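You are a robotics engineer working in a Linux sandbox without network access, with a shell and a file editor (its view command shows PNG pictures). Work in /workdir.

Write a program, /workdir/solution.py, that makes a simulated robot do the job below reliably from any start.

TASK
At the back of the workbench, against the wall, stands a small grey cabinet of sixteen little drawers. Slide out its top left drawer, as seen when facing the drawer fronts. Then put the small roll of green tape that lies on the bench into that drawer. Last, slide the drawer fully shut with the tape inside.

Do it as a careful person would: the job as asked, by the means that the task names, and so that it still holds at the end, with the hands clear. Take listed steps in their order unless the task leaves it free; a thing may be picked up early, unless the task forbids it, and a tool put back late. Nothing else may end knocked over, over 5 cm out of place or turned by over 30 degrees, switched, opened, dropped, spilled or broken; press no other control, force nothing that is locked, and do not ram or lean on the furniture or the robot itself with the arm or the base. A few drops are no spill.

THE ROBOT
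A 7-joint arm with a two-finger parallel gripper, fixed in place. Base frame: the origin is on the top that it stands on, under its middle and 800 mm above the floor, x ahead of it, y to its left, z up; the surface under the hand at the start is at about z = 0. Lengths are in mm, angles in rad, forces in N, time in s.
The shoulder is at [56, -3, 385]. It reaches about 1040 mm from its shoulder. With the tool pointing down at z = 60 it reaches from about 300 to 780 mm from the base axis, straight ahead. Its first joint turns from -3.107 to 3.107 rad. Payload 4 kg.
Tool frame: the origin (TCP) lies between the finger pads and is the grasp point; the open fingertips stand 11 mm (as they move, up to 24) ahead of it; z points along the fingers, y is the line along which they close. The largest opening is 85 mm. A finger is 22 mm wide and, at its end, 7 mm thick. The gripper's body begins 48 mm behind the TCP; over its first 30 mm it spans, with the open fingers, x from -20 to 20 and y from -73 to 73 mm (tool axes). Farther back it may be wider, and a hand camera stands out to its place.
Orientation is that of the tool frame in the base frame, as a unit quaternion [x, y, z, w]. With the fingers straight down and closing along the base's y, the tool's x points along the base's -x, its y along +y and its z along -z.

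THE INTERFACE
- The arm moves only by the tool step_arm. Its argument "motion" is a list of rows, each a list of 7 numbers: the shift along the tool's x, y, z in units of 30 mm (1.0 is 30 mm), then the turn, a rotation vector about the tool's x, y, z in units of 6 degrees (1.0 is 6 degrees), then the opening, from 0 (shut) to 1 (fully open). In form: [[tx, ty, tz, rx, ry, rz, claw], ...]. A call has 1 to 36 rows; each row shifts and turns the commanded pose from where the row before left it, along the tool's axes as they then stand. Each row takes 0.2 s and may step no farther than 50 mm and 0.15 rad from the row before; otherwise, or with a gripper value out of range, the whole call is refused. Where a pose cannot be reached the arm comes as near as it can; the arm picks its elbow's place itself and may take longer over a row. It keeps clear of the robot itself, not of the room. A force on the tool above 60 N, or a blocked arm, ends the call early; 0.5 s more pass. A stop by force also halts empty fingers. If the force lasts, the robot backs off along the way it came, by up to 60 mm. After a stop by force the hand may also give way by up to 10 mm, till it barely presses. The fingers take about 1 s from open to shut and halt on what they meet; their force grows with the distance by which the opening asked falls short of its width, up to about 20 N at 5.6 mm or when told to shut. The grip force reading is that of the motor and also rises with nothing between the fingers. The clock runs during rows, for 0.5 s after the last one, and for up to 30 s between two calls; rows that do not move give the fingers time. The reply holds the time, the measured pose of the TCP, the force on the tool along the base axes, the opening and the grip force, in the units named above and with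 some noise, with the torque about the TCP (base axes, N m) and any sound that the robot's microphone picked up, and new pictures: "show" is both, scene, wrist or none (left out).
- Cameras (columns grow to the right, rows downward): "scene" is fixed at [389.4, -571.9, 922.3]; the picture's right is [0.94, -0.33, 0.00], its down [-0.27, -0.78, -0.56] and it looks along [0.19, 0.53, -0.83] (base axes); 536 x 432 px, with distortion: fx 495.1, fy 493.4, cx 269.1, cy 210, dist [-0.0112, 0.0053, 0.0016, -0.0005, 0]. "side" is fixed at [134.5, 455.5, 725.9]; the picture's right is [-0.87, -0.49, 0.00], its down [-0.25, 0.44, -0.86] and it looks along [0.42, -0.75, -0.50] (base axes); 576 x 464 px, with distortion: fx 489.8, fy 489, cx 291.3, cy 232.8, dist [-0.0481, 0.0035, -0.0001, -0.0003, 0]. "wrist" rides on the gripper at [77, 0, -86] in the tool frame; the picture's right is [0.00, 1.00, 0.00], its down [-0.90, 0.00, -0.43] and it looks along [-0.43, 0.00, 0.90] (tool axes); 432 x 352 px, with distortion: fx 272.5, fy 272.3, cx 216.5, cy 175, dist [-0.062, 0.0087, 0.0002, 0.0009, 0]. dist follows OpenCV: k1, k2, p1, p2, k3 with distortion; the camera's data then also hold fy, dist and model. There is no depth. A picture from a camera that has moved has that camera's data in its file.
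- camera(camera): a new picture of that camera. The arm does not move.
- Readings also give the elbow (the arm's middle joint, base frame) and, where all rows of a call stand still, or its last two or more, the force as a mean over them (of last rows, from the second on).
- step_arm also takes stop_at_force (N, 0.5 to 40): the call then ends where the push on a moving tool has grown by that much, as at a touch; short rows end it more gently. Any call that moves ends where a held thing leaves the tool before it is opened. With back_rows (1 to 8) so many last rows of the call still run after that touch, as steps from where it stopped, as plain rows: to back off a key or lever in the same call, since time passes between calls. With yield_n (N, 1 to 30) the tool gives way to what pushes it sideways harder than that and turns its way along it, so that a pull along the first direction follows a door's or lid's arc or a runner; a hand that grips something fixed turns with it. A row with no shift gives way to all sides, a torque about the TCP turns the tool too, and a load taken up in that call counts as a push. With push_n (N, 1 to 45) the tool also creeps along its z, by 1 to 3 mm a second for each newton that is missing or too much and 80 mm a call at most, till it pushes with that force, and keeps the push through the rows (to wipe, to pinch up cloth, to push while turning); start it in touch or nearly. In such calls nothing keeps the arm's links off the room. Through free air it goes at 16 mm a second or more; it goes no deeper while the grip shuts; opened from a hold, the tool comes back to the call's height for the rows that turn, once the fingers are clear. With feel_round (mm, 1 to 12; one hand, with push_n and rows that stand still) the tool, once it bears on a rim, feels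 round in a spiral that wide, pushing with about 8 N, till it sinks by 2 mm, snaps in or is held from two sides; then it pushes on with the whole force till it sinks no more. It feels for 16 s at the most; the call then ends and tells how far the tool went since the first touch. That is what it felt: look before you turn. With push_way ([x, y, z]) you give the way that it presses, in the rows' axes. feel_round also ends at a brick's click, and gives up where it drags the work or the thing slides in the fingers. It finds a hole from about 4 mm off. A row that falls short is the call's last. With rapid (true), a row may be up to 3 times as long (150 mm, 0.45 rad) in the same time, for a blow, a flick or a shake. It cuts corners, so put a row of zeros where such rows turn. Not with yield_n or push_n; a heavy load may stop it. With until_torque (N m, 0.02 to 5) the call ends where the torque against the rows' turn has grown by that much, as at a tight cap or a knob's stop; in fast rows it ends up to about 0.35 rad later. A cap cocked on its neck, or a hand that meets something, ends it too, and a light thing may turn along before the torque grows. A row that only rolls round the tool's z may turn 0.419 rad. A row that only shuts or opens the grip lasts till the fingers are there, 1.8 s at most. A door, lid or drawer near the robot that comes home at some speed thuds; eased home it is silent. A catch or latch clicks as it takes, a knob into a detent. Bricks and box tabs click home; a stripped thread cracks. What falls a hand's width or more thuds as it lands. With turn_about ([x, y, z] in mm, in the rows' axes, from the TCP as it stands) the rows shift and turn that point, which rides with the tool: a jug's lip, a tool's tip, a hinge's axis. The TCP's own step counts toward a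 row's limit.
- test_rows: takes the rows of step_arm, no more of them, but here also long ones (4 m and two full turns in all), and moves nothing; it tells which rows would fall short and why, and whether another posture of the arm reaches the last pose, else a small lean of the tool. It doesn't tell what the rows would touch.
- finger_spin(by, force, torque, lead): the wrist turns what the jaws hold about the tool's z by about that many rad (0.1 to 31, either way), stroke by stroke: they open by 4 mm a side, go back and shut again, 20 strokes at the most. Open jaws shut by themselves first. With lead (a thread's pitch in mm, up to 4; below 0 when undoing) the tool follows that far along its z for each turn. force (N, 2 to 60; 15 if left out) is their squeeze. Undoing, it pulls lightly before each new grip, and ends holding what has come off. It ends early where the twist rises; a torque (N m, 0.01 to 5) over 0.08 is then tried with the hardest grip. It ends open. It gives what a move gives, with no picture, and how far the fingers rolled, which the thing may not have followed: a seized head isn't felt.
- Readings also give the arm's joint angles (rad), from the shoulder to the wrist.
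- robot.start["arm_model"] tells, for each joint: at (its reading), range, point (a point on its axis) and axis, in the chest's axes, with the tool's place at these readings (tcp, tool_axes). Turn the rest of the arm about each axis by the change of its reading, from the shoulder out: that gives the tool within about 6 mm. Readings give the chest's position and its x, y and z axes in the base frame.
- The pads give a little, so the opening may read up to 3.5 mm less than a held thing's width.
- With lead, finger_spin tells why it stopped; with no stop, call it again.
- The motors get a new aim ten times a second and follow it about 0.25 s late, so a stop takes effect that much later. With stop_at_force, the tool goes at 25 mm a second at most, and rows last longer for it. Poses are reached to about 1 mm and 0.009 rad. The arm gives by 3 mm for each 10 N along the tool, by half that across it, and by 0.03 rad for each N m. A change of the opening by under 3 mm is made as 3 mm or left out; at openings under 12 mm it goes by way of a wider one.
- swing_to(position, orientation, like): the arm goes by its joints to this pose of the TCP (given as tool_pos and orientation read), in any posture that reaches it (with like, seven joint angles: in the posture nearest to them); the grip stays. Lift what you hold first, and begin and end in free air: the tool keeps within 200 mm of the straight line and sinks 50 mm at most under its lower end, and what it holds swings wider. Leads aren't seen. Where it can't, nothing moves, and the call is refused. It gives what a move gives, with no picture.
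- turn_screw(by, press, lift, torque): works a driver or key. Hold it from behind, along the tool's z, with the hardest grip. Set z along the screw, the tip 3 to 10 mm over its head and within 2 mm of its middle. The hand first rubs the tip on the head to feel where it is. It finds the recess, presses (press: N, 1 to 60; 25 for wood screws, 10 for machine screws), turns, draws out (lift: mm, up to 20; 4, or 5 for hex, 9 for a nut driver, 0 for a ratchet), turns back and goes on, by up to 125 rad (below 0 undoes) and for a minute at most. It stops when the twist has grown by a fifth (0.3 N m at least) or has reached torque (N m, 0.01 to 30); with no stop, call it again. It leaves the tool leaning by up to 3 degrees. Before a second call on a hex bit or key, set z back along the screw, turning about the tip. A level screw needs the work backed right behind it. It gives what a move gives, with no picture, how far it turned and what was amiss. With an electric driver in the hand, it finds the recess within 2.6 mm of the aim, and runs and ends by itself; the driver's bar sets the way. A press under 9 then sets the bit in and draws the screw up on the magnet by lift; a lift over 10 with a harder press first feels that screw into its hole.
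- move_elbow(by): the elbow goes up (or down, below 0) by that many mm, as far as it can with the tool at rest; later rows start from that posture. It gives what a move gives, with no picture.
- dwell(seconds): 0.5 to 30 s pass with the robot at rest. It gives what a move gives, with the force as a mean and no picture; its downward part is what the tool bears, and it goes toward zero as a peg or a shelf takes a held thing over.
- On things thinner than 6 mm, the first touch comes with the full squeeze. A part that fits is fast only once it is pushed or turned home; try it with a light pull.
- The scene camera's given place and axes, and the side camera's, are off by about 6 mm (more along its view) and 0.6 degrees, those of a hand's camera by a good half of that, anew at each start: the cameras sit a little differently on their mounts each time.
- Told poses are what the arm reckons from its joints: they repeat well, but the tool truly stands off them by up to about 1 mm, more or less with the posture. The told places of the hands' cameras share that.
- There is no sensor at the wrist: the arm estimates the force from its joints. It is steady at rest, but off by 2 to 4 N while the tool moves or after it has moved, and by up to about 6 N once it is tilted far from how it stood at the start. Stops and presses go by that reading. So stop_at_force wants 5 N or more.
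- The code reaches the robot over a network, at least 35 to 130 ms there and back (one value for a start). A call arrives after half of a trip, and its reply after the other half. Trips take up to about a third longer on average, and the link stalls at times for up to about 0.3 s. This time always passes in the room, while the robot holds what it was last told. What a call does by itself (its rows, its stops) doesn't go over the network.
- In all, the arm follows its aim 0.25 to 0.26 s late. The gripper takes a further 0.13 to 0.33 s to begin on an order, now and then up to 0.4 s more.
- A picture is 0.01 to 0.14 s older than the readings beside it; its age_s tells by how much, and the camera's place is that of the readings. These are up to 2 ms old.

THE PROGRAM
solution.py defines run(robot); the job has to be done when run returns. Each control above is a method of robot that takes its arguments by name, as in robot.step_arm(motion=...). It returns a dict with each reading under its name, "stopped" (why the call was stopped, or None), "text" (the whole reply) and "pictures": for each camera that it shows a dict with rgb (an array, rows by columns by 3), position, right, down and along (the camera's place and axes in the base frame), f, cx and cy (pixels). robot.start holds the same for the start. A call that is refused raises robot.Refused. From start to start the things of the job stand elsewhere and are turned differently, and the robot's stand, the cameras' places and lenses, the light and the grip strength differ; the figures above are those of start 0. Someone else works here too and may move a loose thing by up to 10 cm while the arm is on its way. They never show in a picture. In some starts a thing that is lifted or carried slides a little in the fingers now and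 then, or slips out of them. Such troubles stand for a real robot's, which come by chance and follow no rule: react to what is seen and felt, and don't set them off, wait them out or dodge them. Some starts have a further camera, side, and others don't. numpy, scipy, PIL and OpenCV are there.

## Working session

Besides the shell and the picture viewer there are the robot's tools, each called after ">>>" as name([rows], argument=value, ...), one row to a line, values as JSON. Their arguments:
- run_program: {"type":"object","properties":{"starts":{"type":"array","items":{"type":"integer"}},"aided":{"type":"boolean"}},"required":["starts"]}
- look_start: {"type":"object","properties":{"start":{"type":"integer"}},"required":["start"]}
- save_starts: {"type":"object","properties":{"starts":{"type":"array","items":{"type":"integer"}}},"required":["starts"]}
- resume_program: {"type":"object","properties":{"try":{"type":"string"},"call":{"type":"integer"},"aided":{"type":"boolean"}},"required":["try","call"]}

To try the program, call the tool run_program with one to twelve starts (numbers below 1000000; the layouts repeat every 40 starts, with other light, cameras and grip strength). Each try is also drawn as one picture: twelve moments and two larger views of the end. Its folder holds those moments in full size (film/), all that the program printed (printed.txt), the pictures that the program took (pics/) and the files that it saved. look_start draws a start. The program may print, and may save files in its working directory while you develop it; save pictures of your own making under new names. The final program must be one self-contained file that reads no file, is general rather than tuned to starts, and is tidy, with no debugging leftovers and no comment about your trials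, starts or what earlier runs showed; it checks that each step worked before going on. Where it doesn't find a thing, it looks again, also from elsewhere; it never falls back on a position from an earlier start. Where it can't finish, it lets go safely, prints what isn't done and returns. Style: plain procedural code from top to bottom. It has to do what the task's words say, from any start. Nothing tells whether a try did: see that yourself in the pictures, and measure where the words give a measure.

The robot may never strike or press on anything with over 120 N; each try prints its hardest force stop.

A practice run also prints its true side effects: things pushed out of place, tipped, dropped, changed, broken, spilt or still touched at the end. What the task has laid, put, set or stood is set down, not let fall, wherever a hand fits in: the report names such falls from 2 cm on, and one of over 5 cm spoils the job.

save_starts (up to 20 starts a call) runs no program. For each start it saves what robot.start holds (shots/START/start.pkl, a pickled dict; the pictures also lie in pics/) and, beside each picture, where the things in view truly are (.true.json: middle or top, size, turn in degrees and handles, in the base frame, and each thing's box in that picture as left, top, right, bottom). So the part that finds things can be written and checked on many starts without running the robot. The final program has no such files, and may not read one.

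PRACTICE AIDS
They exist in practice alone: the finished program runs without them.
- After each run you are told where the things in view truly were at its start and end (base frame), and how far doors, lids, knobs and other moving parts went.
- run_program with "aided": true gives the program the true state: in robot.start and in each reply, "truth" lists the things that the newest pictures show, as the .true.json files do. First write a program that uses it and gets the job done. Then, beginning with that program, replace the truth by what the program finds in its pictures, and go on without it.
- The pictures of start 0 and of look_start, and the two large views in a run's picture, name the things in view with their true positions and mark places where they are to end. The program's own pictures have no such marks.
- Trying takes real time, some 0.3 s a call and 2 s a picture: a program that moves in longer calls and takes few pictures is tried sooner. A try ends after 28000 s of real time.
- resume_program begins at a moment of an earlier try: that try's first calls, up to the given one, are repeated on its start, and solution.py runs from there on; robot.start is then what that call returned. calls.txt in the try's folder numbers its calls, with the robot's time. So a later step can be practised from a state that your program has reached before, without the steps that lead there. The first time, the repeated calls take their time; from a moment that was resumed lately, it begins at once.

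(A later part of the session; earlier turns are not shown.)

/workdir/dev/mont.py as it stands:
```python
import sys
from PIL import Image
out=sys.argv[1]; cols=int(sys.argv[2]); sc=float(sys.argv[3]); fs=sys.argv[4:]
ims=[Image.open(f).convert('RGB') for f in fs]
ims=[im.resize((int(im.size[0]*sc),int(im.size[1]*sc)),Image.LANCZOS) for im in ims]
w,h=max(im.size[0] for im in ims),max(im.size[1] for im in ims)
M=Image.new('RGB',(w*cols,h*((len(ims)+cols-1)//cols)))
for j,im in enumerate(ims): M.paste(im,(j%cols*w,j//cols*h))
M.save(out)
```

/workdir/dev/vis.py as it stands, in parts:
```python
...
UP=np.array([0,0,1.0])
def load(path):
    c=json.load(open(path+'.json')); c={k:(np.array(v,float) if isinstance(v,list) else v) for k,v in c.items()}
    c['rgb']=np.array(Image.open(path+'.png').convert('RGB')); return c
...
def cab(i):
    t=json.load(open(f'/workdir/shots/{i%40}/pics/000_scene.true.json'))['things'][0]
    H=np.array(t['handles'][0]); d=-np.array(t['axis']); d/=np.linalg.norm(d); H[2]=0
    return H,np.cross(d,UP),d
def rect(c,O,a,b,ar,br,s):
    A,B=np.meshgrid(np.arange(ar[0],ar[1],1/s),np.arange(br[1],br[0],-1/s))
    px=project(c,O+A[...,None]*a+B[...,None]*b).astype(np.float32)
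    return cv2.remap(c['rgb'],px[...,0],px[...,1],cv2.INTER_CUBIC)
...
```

>>> run_program(starts=[0], aided=true)

```text
start 0: the program ran to its end; ended at 91 s after 44 calls; force stops 0; side effects: none; picture: runs/003_start0/film.png
truly, at the start (base frame, mm): top left small parts cabinet drawer middle [770.0, -43.0, 248.0], slid to 0.0 (shut 0.0, open 125.0); insulating tape middle [378.0, -253.0, 10.0], turned 126.0 degrees
truly, at the end (base frame, mm): top left small parts cabinet drawer middle [770.0, -43.0, 248.0], slid to -0.0 (shut 0.0, open 125.0); insulating tape middle [779.0, -33.0, 240.0], turned 28.0 degrees; top left small parts cabinet drawer inside top [771.0, -42.0, 231.0], turned -45.0 degrees; second left small parts cabinet drawer middle [770.0, -43.0, 175.0], slid to 0.0 (shut 0.0, open 125.0); top second small parts cabinet drawer middle [838.0, -111.0, 248.0], slid to 0.0 (shut 0.0, open 125.0); second second small parts cabinet drawer middle [838.0, -111.0, 175.0], slid to 0.0 (shut 0.0, open 125.0); wire brush middle [544.0, -134.0, 20.0], turned 42.0 degrees; third left small parts cabinet drawer middle [770.0, -43.0, 102.0], slid to 0.0 (shut 0.0, open 125.0); paint brush middle [587.0, -205.0, 8.0], turned 47.0 degrees; tin of touch-up primer middle [651.0, -283.0, 14.0], turned 45.0 degrees; third second small parts cabinet drawer middle [838.0, -111.0, 102.0], slid to 0.0 (shut 0.0, open 125.0); top third small parts cabinet drawer middle [907.0, -180.0, 248.0], slid to 0.0 (shut 0.0, open 125.0); second third small parts cabinet drawer middle [907.0, -180.0, 175.0], slid to 0.0 (shut 0.0, open 125.0); bottom left small parts cabinet drawer middle [770.0, -43.0, 29.0], slid to 0.0 (shut 0.0, open 125.0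); 13 mm spanner middle [445.0, -120.0, 4.0], turned 49.0 degrees; third third small parts cabinet drawer middle [907.0, -180.0, 102.0], slid to 0.0 (shut 0.0, open 125.0)
truly, parts that move: top left small parts cabinet drawer slides from 0 (shut) to 125 (open) mm: 0 at the start, 0 to 124.8 on the way, -0 at the end; top second small parts cabinet drawer slides from 0 (shut) to 125 (open) mm: 0 at the start, 0 to 0 on the way, 0 at the end; second left small parts cabinet drawer slides from 0 (shut) to 125 (open) mm: 0 at the start, 0 to 0 on the way, 0 at the end; second second small parts cabinet drawer slides from 0 (shut) to 125 (open) mm: 0 at the start, 0 to 0 on the way, 0 at the end; top third small parts cabinet drawer slides from 0 (shut) to 125 (open) mm: 0 at the start, 0 to 0 on the way, 0 at the end; third left small parts cabinet drawer slides from 0 (shut) to 125 (open) mm: 0 at the start, 0 to 0 on the way, 0 at the end; second third small parts cabinet drawer slides from 0 (shut) to 125 (open) mm: 0 at the start, 0 to 0 on the way, 0 at the end; third second small parts cabinet drawer slides from 0 (shut) to 125 (open) mm: 0 at the start, 0 to 0 on the way, 0 at the end
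.0, 250.0]} 124.8
move err [ 0.3 -0.3 -0.6] 0.004 t 72.2 p [671.0, -141.6, 362.4] F [1.4, -0.7, -0.5] gap 30.4 0.0 q [-0.225, 0.84, 0.012, 0.712, -0.009, 1.592, -0.553] stop None
{'name': 'insulating tape', 'centre': [686.0, -126.0, 240.0], 'size': [62.0, 62.0, 19.0], 'yaw': 29.0, 'tilt': 0, 'foot_top_z': [231.0, 250.0]} 124.8
move err [-0.1 -0.4 -0.2] 0.008 t 73.7 p [569.5, -242.8, 362.8] F [2.0, -0.7, -0.7] gap 19.6 0.0 q [-0.442, 0.648, 0.012, 1.077, -0.009, 1.417, -0.325] stop None
plan [-0.99  1.2  -0.    1.44 -1.39  1.67  1.08] 0.00
swing err [ 0.2 -0.1  0.5] t 78.7 p [576.8, -235.5, 263.5] F [3.3, 1.4, -2.0] gap 19.6 0.0 q [-1.011, 1.197, -0.031, 1.44, -1.367, 1.648, 1.075] stop None
move err [ 0.5  0.2 -0.9] 0.007 t 79.8 p [605.4, -206.9, 262.1] F [3.9, 0.6, -0.9] gap 19.6 0.0 q [-0.955, 1.199, -0.063, 1.464, -1.415, 1.592, 1.086] stop None
move err [-0.3 -0.6 -0.1] 0.002 t 85.4 p [692.3, -120.0, 262.9] F [3.6, -0.4, -1.9] gap 19.6 0.0 q [-0.764, 1.196, -0.131, 1.471, -1.573, 1.429, 1.1] stop None
clock: 85.4
tool_pos: [692.3, -120.0, 262.9]
orientation: [0.654, -0.27, 0.27, -0.653]
force: [3.6, -0.4, -1.9]
torque: [0.28, -0.12, 0.07]
finger_gap: 19.6
finger_force: 0.0
joint angles: [-0.764, 1.196, -0.131, 1.471, -1.573, 1.429, 1.1]
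elbow: [337.9, -275.0, 540.1]
joints allow a turn about the tool's z of: [4.014, -1.92]
chest position: [0.1, 0.0, 384.8]
chest axes: [[1.0, 0.0, 0.0], [0.0, 1.0, 0.0], [0.0, 0.0, 1.0]]
heard: click
move err [-4.9 -5.6 -0.7] 0.005 t 88.9 p [700.4, -112.3, 262.3] F [2.6, 1.8, -1.0] gap 19.6 0.2 q [-0.749, 1.199, -0.14, 1.466, -1.585, 1.414, 1.1] stop stopped in row 13: the force on the tool changed by as much as was asked; the commanded pose now lies on the row's line, as far along as the tool got
clock: 88.9
tool_pos: [700.4, -112.3, 262.3]
orientation: [0.655, -0.269, 0.271, -0.652]
force: [2.6, 1.8, -1.0]
torque: [0.2, -0.11, -0.23]
finger_gap: 19.6
finger_force: 0.2
joint angles: [-0.749, 1.199, -0.14, 1.466, -1.585, 1.414, 1.1]
elbow: [343.0, -271.2, 538.0]
joints allow a turn about the tool's z of: [4.014, -1.92]
chest position: [0.1, 0.0, 384.8]
chest axes: [[1.0, 0.0, 0.0], [0.0, 1.0, 0.0], [0.0, 0.0, 1.0]]
stopped in row 13: the force on the tool changed by as much as was asked; the commanded pose now lies on the row's line, as far along as the tool got
move err [-0.6  0.8  0.6] 0.011 t 90.8 p [625.5, -185.1, 263.6] F [3.4, 0.4, -1.3] gap 19.6 0.1 q [-0.913, 1.189, -0.082, 1.496, -1.461, 1.546, 1.105] stop None
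```

```bash
cd /workdir/runs/003_start0 && grep -E "^(move|grip|swing|plan|heard|off|\{| [0-9])" printed.txt | sed -e 's/ q \[[^]]*\]//' -e "s/'name': 'insulating tape', //" -e "s/'size': [^]]*\], //" | cut -c1-170; ls pics/*.png | tr '\n' ' '
```

```text
plan [-0.98  0.99 -0.    1.51 -1.42  1.68  0.94] 0.00
swing err [ 0.3 -0.  -0.4] t 9.6 p [584.0, -228.3, 362.6] F [3.5, 2.2, -0.9] gap 85.1 0.1 stop None
move err [-0.5  0.5  0. ] 0.004 t 10.9 p [583.2, -227.8, 263.0] F [4.7, 1.1, 1.5] gap 85.1 0.2 stop None
move err [ 0.7 -0.4  0.1] 0.004 t 12.6 p [669.3, -143.8, 263.1] F [3.0, 0.4, 0.1] gap 85.1 0.1 stop None
grip t 14.4 p [669.1, -143.9, 263.2] F [3.1, 0.8, 0.2] gap 20.5 0.1 stop None
move err [-0.6  0.3  0.6] 0.009 t 15.4 p [692.0, -119.1, 263.6] F [2.5, 1.4, -1.1] gap 20.5 0.1 stop None
move err [-3.8 -4.3 -0.3] 0.006 t 18.4 p [700.1, -112.4, 262.7] F [3.2, 0.7, -0.7] gap 20.5 0.0 stop stopped in row 11: the force on the tool changed by as much as was as
grip t 19.5 p [700.3, -112.5, 262.8] F [3.5, 0.8, -0.8] gap 20.5 0.0 stop None
grip t 20.5 p [700.3, -112.5, 262.8] F [3.6, 0.7, -0.8] gap 20.5 0.0 stop None
grip t 21.6 p [700.3, -112.5, 262.8] F [3.6, 0.6, -0.8] gap 20.5 0.0 stop None
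move err [0.  0.7 0. ] 0.006 t 22.4 p [698.2, -113.9, 262.8] F [3.5, 0.1, -2.1] gap 20.5 0.0 stop None
grip t 23.9 p [698.2, -113.9, 263.0] F [3.6, 0.9, -0.7] gap 2.9 16.1 stop None
grip t 25.1 p [698.2, -113.9, 263.0] F [3.5, 1.1, -0.1] gap 2.9 15.9 stop None
move err [ 0.1  0.2 -0.2] 0.002 t 26.4 p [691.2, -120.8, 262.8] F [2.9, 3.8, 1.1] gap 2.9 15.8 stop None
 9.9
move err [-0.1  0.3  0. ] 0.004 t 28.0 p [676.9, -134.8, 263.0] F [2.6, 1.9, -0.9] gap 2.9 16.0 stop None
 29.9
move err [-0.4 -0.1  0.1] 0.004 t 30.1 p [655.4, -156.4, 263.1] F [3.0, 3.4, -1.6] gap 2.9 15.3 stop None
 60.4
move err [-0.7 -0.6 -0.1] 0.004 t 32.3 p [626.8, -185.2, 262.9] F [2.8, 1.3, -2.1] gap 2.9 15.7 stop None
 101.0
move err [ 0.5  0.4 -0.1] 0.007 t 33.7 p [613.8, -198.4, 262.9] F [3.8, 1.4, 2.3] gap 2.9 15.7 stop None
 119.5
move err [7.2 7.1 0.2] 0.002 t 35.7 p [609.9, -202.3, 263.2] F [4.2, 1.3, 0.9] gap 2.9 15.6 stop stopped in row 7: the force on the tool changed by as much as was asked; 
grip t 36.9 p [609.8, -202.1, 262.0] F [3.0, 2.3, -0.1] gap 24.9 0.0 stop None
move err [-0.5  0.1  0. ] 0.005 t 38.0 p [576.1, -235.3, 263.0] F [3.7, -0.1, -0.9] gap 24.9 0.1 stop None
{'name': 'top left small parts cabinet drawer', 'centre': [681.0, -131.0, 248.0], 'handles': [[623.0, -190.0, 263.0]], 'moves': 'slides', 'axis': [-0.71, -0.71, 0.0], 'no
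plan [-0.68  0.51 -0.    1.94  0.    0.69  1.57] 0.00
swing err [0.  0.  0.6] t 43.0 p [378.0, -253.0, 200.6] F [2.8, 0.2, -0.4] gap 24.9 0.0 stop None
move err [ 0.2 -0.2 -0.9] 0.004 t 44.2 p [378.2, -253.2, 99.1] F [0.5, 0.6, 0.8] gap 83.6 0.1 stop None
move err [-0.1 -0.   0.3] 0.010 t 45.8 p [394.7, -266.4, 55.3] F [1.9, -0.5, -0.9] gap 36.7 0.0 stop None
grip t 46.9 p [394.7, -266.4, 55.4] F [1.9, -0.5, -0.9] gap 36.7 0.1 stop None
move err [0.3 0.1 0. ] 0.002 t 49.0 p [395.1, -266.3, 29.0] F [2.2, -0.6, 0.2] gap 36.7 0.1 stop None
grip t 50.4 p [395.0, -266.3, 29.2] F [2.2, -0.6, 0.6] gap 16.5 20.3 stop None
{'centre': [379.0, -253.0, 10.0], 'yaw': 125.0, 'tilt': 0, 'foot_top_z': [0.0, 19.0]}
move err [-0.  -0.3  0.2] 0.002 t 52.0 p [394.8, -266.7, 120.2] F [2.8, -1.5, -2.4] gap 16.5 19.8 stop None
{'centre': [378.0, -254.0, 101.0], 'yaw': 125.0, 'tilt': 0, 'foot_top_z': [91.0, 110.0]}
off [ -0.52443179 -21.05362133  19.2       ]
plan [-0.5   0.62  0.    1.1  -0.    1.43 -0.29] 0.00
swing err [-0.2 -0.3  0.2] t 58.2 p [548.2, -263.9, 373.2] F [1.7, -1.2, -0.1] gap 16.5 20.0 stop None
move err [0.4 0.1 0.2] 0.003 t 60.6 p [671.1, -141.2, 363.2] F [1.4, -0.1, -0.7] gap 16.5 19.8 stop None
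{'centre': [687.0, -125.0, 344.0], 'yaw': 29.0, 'tilt': 0, 'foot_top_z': [334.0, 354.0]}
move err [1.2 0.4 0.6] 0.009 t 62.4 p [671.9, -140.9, 323.6] F [0.5, -1.0, -0.7] gap 16.5 20.1 stop None
move err [-1.3 -1.2  4.2] 0.004 t 68.0 p [669.4, -142.5, 259.2] F [0.0, -1.3, 2.2] gap 16.5 19.8 stop stopped in row 23: the force on the tool changed by as much as was a
{'centre': [686.0, -126.0, 240.0], 'yaw': 29.0, 'tilt': 0, 'foot_top_z': [231.0, 250.0]}
grip t 69.4 p [669.4, -142.5, 259.1] F [0.1, -1.3, 2.0] gap 30.4 0.1 stop None
{'centre': [686.0, -126.0, 240.0], 'yaw': 29.0, 'tilt': 0, 'foot_top_z': [231.0, 250.0]} 124.8
move err [ 0.3 -0.3 -0.6] 0.004 t 72.2 p [671.0, -141.6, 362.4] F [1.4, -0.7, -0.5] gap 30.4 0.0 stop None
{'centre': [686.0, -126.0, 240.0], 'yaw': 29.0, 'tilt': 0, 'foot_top_z': [231.0, 250.0]} 124.8
move err [-0.1 -0.4 -0.2] 0.008 t 73.7 p [569.5, -242.8, 362.8] F [2.0, -0.7, -0.7] gap 19.6 0.0 stop None
plan [-0.99  1.2  -0.    1.44 -1.39  1.67  1.08] 0.00
swing err [ 0.2 -0.1  0.5] t 78.7 p [576.8, -235.5, 263.5] F [3.3, 1.4, -2.0] gap 19.6 0.0 stop None
move err [ 0.5  0.2 -0.9] 0.007 t 79.8 p [605.4, -206.9, 262.1] F [3.9, 0.6, -0.9] gap 19.6 0.0 stop None
move err [-0.3 -0.6 -0.1] 0.002 t 85.4 p [692.3, -120.0, 262.9] F [3.6, -0.4, -1.9] gap 19.6 0.0 stop None
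heard: click
move err [-4.9 -5.6 -0.7] 0.005 t 88.9 p [700.4, -112.3, 262.3] F [2.6, 1.8, -1.0] gap 19.6 0.2 stop stopped in row 13: the force on the tool changed by as much as was as
move err [-0.6  0.8  0.6] 0.011 t 90.8 p [625.5, -185.1, 263.6] F [3.4, 0.4, -1.3] gap 19.6 0.1 stop None
pics/000_scene.png pics/000_side.png pics/000_wrist.png pics/003_scene.png pics/003_wrist.png pics/004_side.png pics/005_wrist.png pics/007_scene.png pics/007_wrist.png pics/008_side.png pics/015_wrist.png pics/024_scene.png pics/024_wrist.png pics/026_scene.png pics/026_wrist.png pics/027_side.png pics/029_scene.png pics/029_wrist.png pics/030_wrist.png pics/032_wrist.png pics/033_wrist.png pics/035_scene.png pics/035_wrist.png pics/038_scene.png pics/038_wrist.png pics/039_scene.png pics/039_wrist.png pics/040_side.png pics/041_scene.png pics/041_wrist.png pics/042_side.png pics/043_wrist.png pics/044_scene.png pics/044_wrist.png pics/048_scene.png pics/048_wrist.png pics/051_scene.png pics/051_wrist.png pics/052_scene.png pics/052_wrist.png 
```

View /workdir/runs/003_start0/film.png

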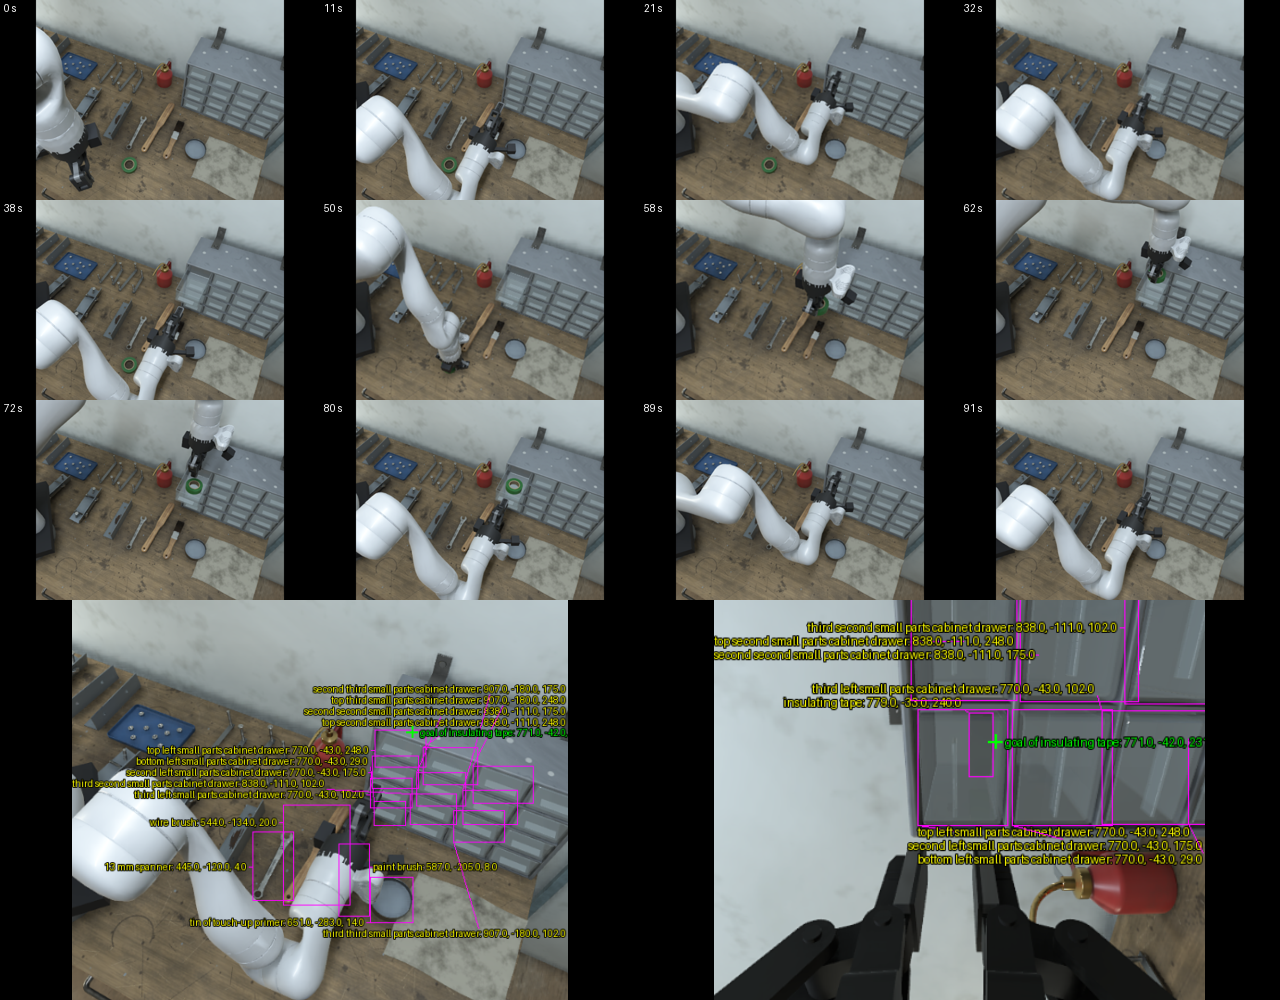

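```bash
cd /workdir/runs/003_start0/pics; cp ../solution.py /workdir/dev/aided1.py; python3 /workdir/dev/mont.py /tmp/a.png 4 0.9 003_wrist.png 005_wrist.png 015_wrist.png 026_wrist.png 030_wrist.png 032_wrist.png 035_wrist.png 038_wrist.png 039_wrist.png 041_wrist.png 044_wrist.png 048_wrist.png
python3 -c "
from PIL import Image
M=Image.new('RGB',(1500,600))
for j,(f,b) in enumerate([('040_side',(120,70,270,250)),('042_side',(120,110,270,290)),('007_scene',(270,110,420,290))]):
    M.paste(Image.open(f+'.png').crop(b).resize((500,600),Image.LANCZOS),(j*500,0))
M.save('/tmp/b.png')"
```

```text
(no output)
```

View /tmp/a.png

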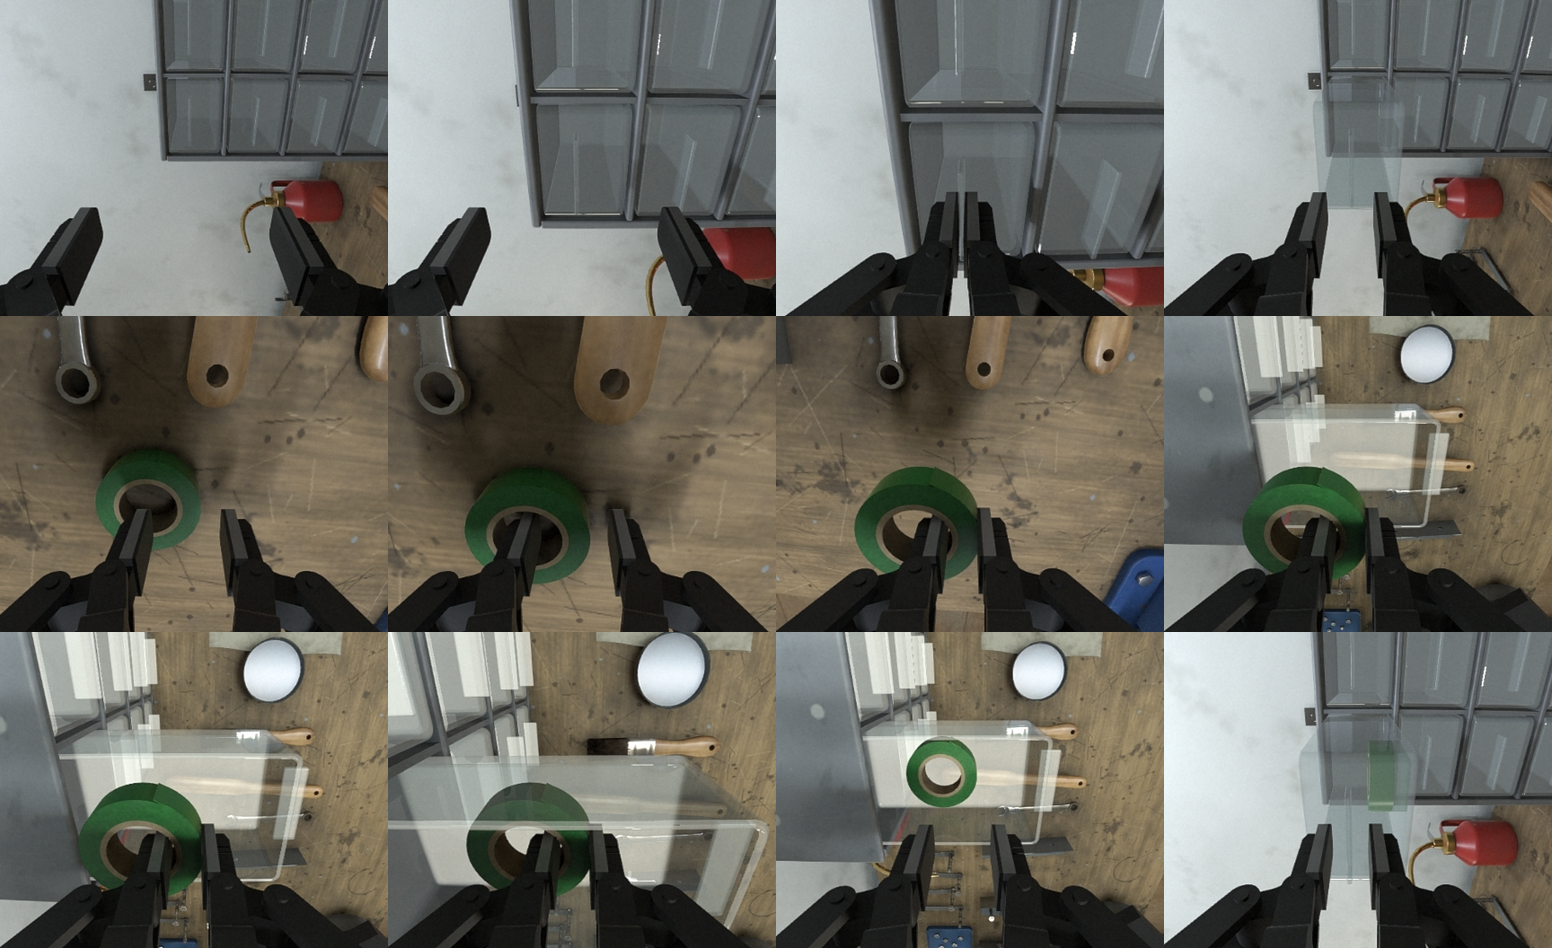

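View /tmp/b.png

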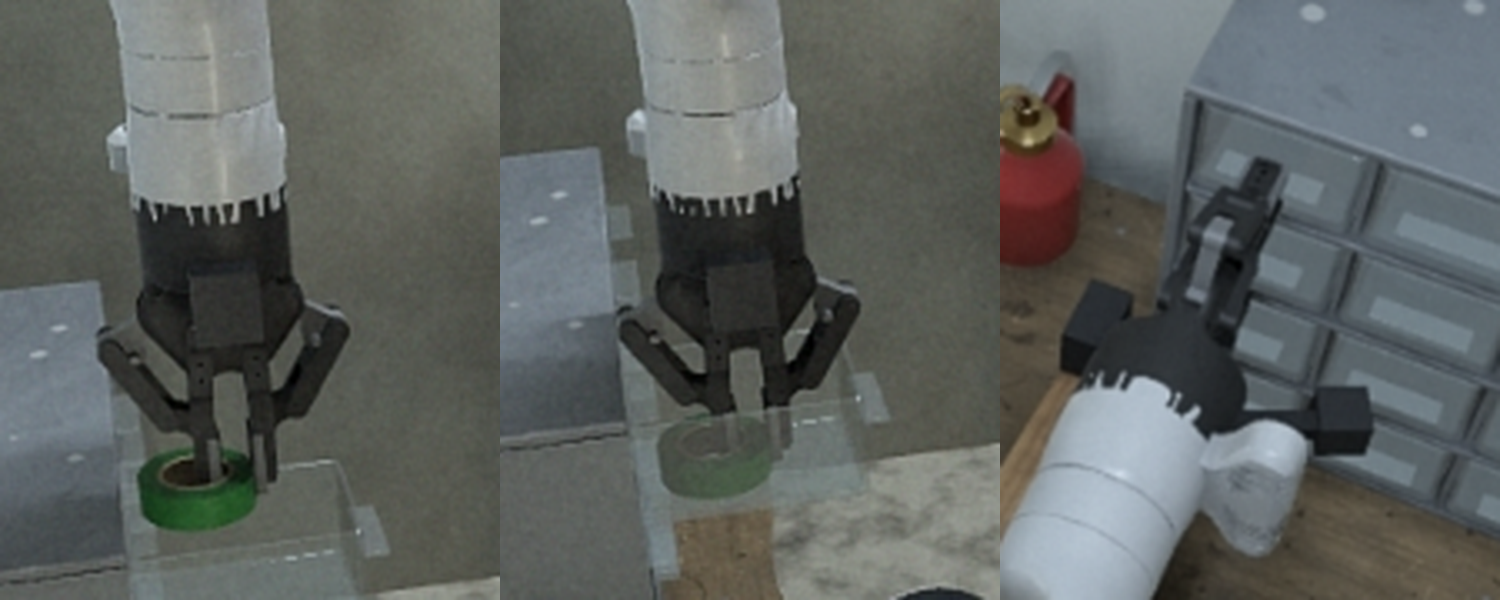

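```bash
cd /workdir && cat > /tmp/t.py <<'E'
import sys; sys.path.insert(0,'/workdir/dev')
from vis import *
ims=[]
for i in range(20):
    O,u,d=cab(i)
    for cam in ['scene','side']:
        c=load(f'/workdir/shots/{i}/pics/000_{cam}')
        im=rect(c,O+d*8,u,UP,(-85,375),(-30,330),0.42).copy()
        q=c['position']-O
        cv2.putText(im,'%d %d %d %d'%(i,q@u,q@d,q[2]),(2,10),0,0.35,(255,255,0)); ims.append(im)
Image.fromarray(np.vstack([np.hstack(ims[k:k+8]) for k in range(0,40,8)])).save('/tmp/a.png')
E
python3 /tmp/t.py; grep -h -o '{"name": "[^"]*\(vice\|cabinet"\|bench\|tool\)[^}]*}' shots/{4,8,14,15,17,6}/pics/*.true.json | sort -u | head
```

```text
{"name": "vice jaw", "centre": [-115.0, -700.0, 70.0], "moves": "slides", "axis": [-1.0, 0.0, 0.0], "now": -0.0, "shut_open": [0.0, 80.0], "box": [-1, 413, 19, 466]}
{"name": "vice jaw", "centre": [-115.0, -700.0, 70.0], "moves": "slides", "axis": [-1.0, 0.0, 0.0], "now": -0.0, "shut_open": [0.0, 80.0], "box": [357, 181, 437, 238]}
{"name": "vice jaw", "centre": [-115.0, -700.0, 70.0], "moves": "slides", "axis": [-1.0, 0.0, 0.0], "now": -0.0, "shut_open": [0.0, 80.0], "box": [38, 54, 76, 66]}
```

View /tmp/a.png

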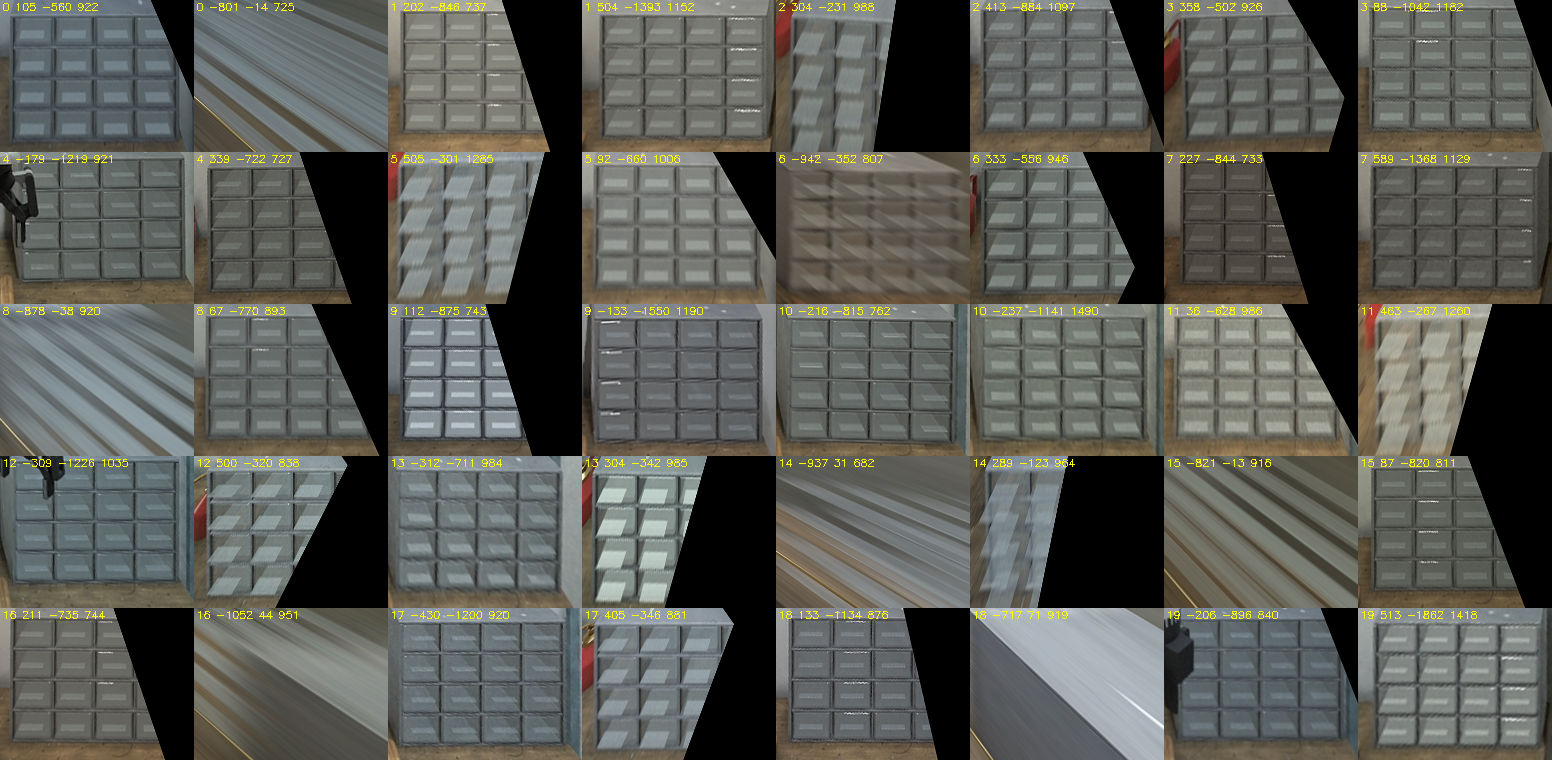

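```bash
cd /workdir && cat > dev/coarse.py <<'E'
import sys,time; sys.path.insert(0,'/workdir/dev')
from vis import *
COL,ROW=97.0,73.0
def pinhole(c):
    K=np.array([[c['f'],0,c['cx']],[0,c['fy'],c['cy']],[0,0,1]])
    return K,K@np.array([c['right'],c['down'],c['along']])
def search(c,yaws=np.radians(np.arange(0,360,2.5)),soft=0.06,w=2):
    K,M=pinhole(c)
    g=np.log(cv2.GaussianBlur(c['rgb'].astype(np.float32).mean(2),(0,0),1.0)+8)
    g=cv2.undistort(g,K,np.array(c['dist']))
    step=COL/16; ds=5.0; nu=420; nd=160; u0=-1200; d0=200
    best=[]
    for yaw in yaws:
        d=np.array([np.cos(yaw),np.sin(yaw),0]); u=np.cross(d,UP)
        def level(z):
            Hm=M@np.column_stack([u*step,d*ds,u*u0+d*d0+UP*z-c['position']])
            return cv2.warpPerspective(g,Hm,(nu,nd),flags=cv2.INTER_LINEAR|cv2.WARP_INVERSE_MAP)
        def dip(a,m,b): return np.clip((np.minimum(a,b)-m)/soft,0,1)
        V=0
        for z in (44+ROW*np.arange(4)[:,None]+[-18,0,18]).ravel():
            L=level(z); V=V+dip(np.roll(L,w,1),L,np.roll(L,-w,1))/12
        Hh=0
        for z in 7+ROW*np.arange(5):
            Hh=Hh+dip(level(z-13),level(z),level(z+13))/5
        tv=np.zeros((1,65),np.float32); tv[0,::16]=1/5
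        tv[0,(np.arange(65)%16>3)&(np.arange(65)%16<13)]=-1/36
        V=cv2.filter2D(V,-1,tv,borderType=cv2.BORDER_CONSTANT); Hh=cv2.blur(Hh,(65,1))
        S=np.sqrt(np.maximum(V,0)*np.maximum(Hh,0))
        U,D=np.meshgrid(u0+step*np.arange(nu),d0+ds*np.arange(nd))
        depth=U*(u@c['along'])+D*(d@c['along'])+(UP*150-c['position'])@c['along']
        S[(depth<100)|(D-c['position']@d<0.2*depth)]=0
        j=np.unravel_index(S.argmax(),S.shape)
        best.append((S[j],yaw,u*(U[j]-1.5*COL)+d*D[j],V[j],Hh[j]))
    return best
def report(c,i,tag):
    O,u,d=cab(i); O=O+d*8; y0=np.arctan2(d[1],d[0])
    t=time.time(); b=search(c); t=time.time()-t
    dy=lambda x:np.degrees((x[1]-y0+np.pi)%(2*np.pi)-np.pi)
    top=max(b,key=lambda x:x[0]); bad=max([x for x in b if abs(dy(x))>20 or np.linalg.norm(x[2]-O)>260],key=lambda x:x[0])
    print(i,tag,'%.2f (%.2f %.2f) yaw %.0f du %.0f dd %.0f | false %.2f  %.1fs'%(top[0],top[3],top[4],dy(top),(top[2]-O)@u,(top[2]-O)@d,bad[0],t),flush=True)
if __name__=='__main__':
    for i in range(20):
        for cam in ['scene','side']:
            report(load(f'/workdir/shots/{i}/pics/000_{cam}'),i,cam)
E
python3 dev/coarse.py
```

```text
0 scene 0.61 (0.88 0.42) yaw 0 du -4 dd 1 | false 0.25  1.6s
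0 side 0.25 (0.24 0.27) yaw -95 du -79 dd 119 | false 0.25  1.6s
1 scene 0.58 (0.65 0.53) yaw 0 du -1 dd 6 | false 0.32  1.7s
1 side 0.72 (0.79 0.65) yaw 0 du 17 dd -4 | false 0.37  1.8s
2 scene 0.23 (0.46 0.12) yaw 2 du -200 dd 5 | false 0.21  1.8s
2 side 0.61 (0.78 0.48) yaw 0 du -6 dd 11 | false 0.30  1.8s
3 scene 0.50 (0.74 0.34) yaw 0 du 15 dd 1 | false 0.22  1.8s
3 side 0.69 (0.83 0.57) yaw 0 du -3 dd 16 | false 0.32  1.8s
4 scene 0.76 (0.81 0.72) yaw 0 du 16 dd 26 | false 0.37  1.8s
4 side 0.47 (0.56 0.40) yaw 0 du -93 dd -4 | false 0.26  1.9s
5 scene 0.30 (0.44 0.21) yaw 0 du -91 dd -4 | false 0.21  1.9s
5 side 0.61 (0.74 0.50) yaw 0 du -6 dd 1 | false 0.24  1.9s
6 scene 0.21 (0.26 0.17) yaw -22 du -393 dd -120 | false 0.21  1.8s
6 side 0.50 (0.66 0.38) yaw 0 du -96 dd -4 | false 0.25  1.8s
7 scene 0.52 (0.61 0.45) yaw 0 du -94 dd 16 | false 0.33  1.8s
7 side 0.69 (0.79 0.60) yaw 0 du 3 dd -4 | false 0.34  1.8s
8 scene 0.23 (0.18 0.31) yaw -85 du -336 dd 60 | false 0.23  1.7s
8 side 0.54 (0.65 0.45) yaw 0 du -102 dd 6 | false 0.30  1.8s
9 scene 0.55 (0.62 0.48) yaw -2 du -101 dd 9 | false 0.31  1.7s
9 side 0.74 (0.79 0.69) yaw 0 du -6 dd -4 | false 0.39  1.7s
10 scene 0.70 (0.80 0.62) yaw 0 du -11 dd -4 | false 0.33  1.7s
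10 side 0.69 (0.80 0.59) yaw 0 du -17 dd 1 | false 0.26  1.7s
11 scene 0.50 (0.57 0.44) yaw 0 du -12 dd 6 | false 0.24  1.7s
11 side 0.28 (0.29 0.27) yaw 92 du -1069 dd -219 | false 0.28  1.7s
12 scene 0.71 (0.72 0.71) yaw 0 du 7 dd 31 | false 0.37  1.6s
12 side 0.32 (0.48 0.22) yaw 0 du -193 dd 1 | false 0.23  1.7s
13 scene 0.67 (0.79 0.56) yaw 0 du -23 dd 1 | false 0.23  1.6s
13 side 0.29 (0.45 0.18) yaw -2 du -191 dd 5 | false 0.26  1.7s
14 scene 0.22 (0.30 0.16) yaw -105 du -76 dd 131 | false 0.22  1.6s
14 side 0.19 (0.16 0.22) yaw 85 du -713 dd -191 | false 0.19  1.6s
15 scene 0.25 (0.18 0.35) yaw -90 du -90 dd -743 | false 0.25  1.6s
15 side 0.51 (0.66 0.40) yaw -2 du -98 dd 14 | false 0.29  1.6s
16 scene 0.61 (0.71 0.53) yaw 0 du -106 dd 6 | false 0.33  1.7s
16 side 0.24 (0.23 0.26) yaw -97 du -77 dd 125 | false 0.24  1.7s
17 scene 0.70 (0.78 0.63) yaw 0 du -11 dd 1 | false 0.30  1.7s
17 side 0.33 (0.58 0.18) yaw 0 du -193 dd 1 | false 0.25  1.6s
18 scene 0.61 (0.72 0.52) yaw 0 du -97 dd 11 | false 0.31  1.6s
18 side 0.27 (0.16 0.44) yaw -90 du -49 dd -724 | false 0.27  1.6s
19 scene 0.64 (0.68 0.59) yaw 0 du 0 dd 11 | false 0.29  1.5s
19 side 0.77 (0.78 0.76) yaw 0 du 6 dd -9 | false 0.34  1.6s
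```

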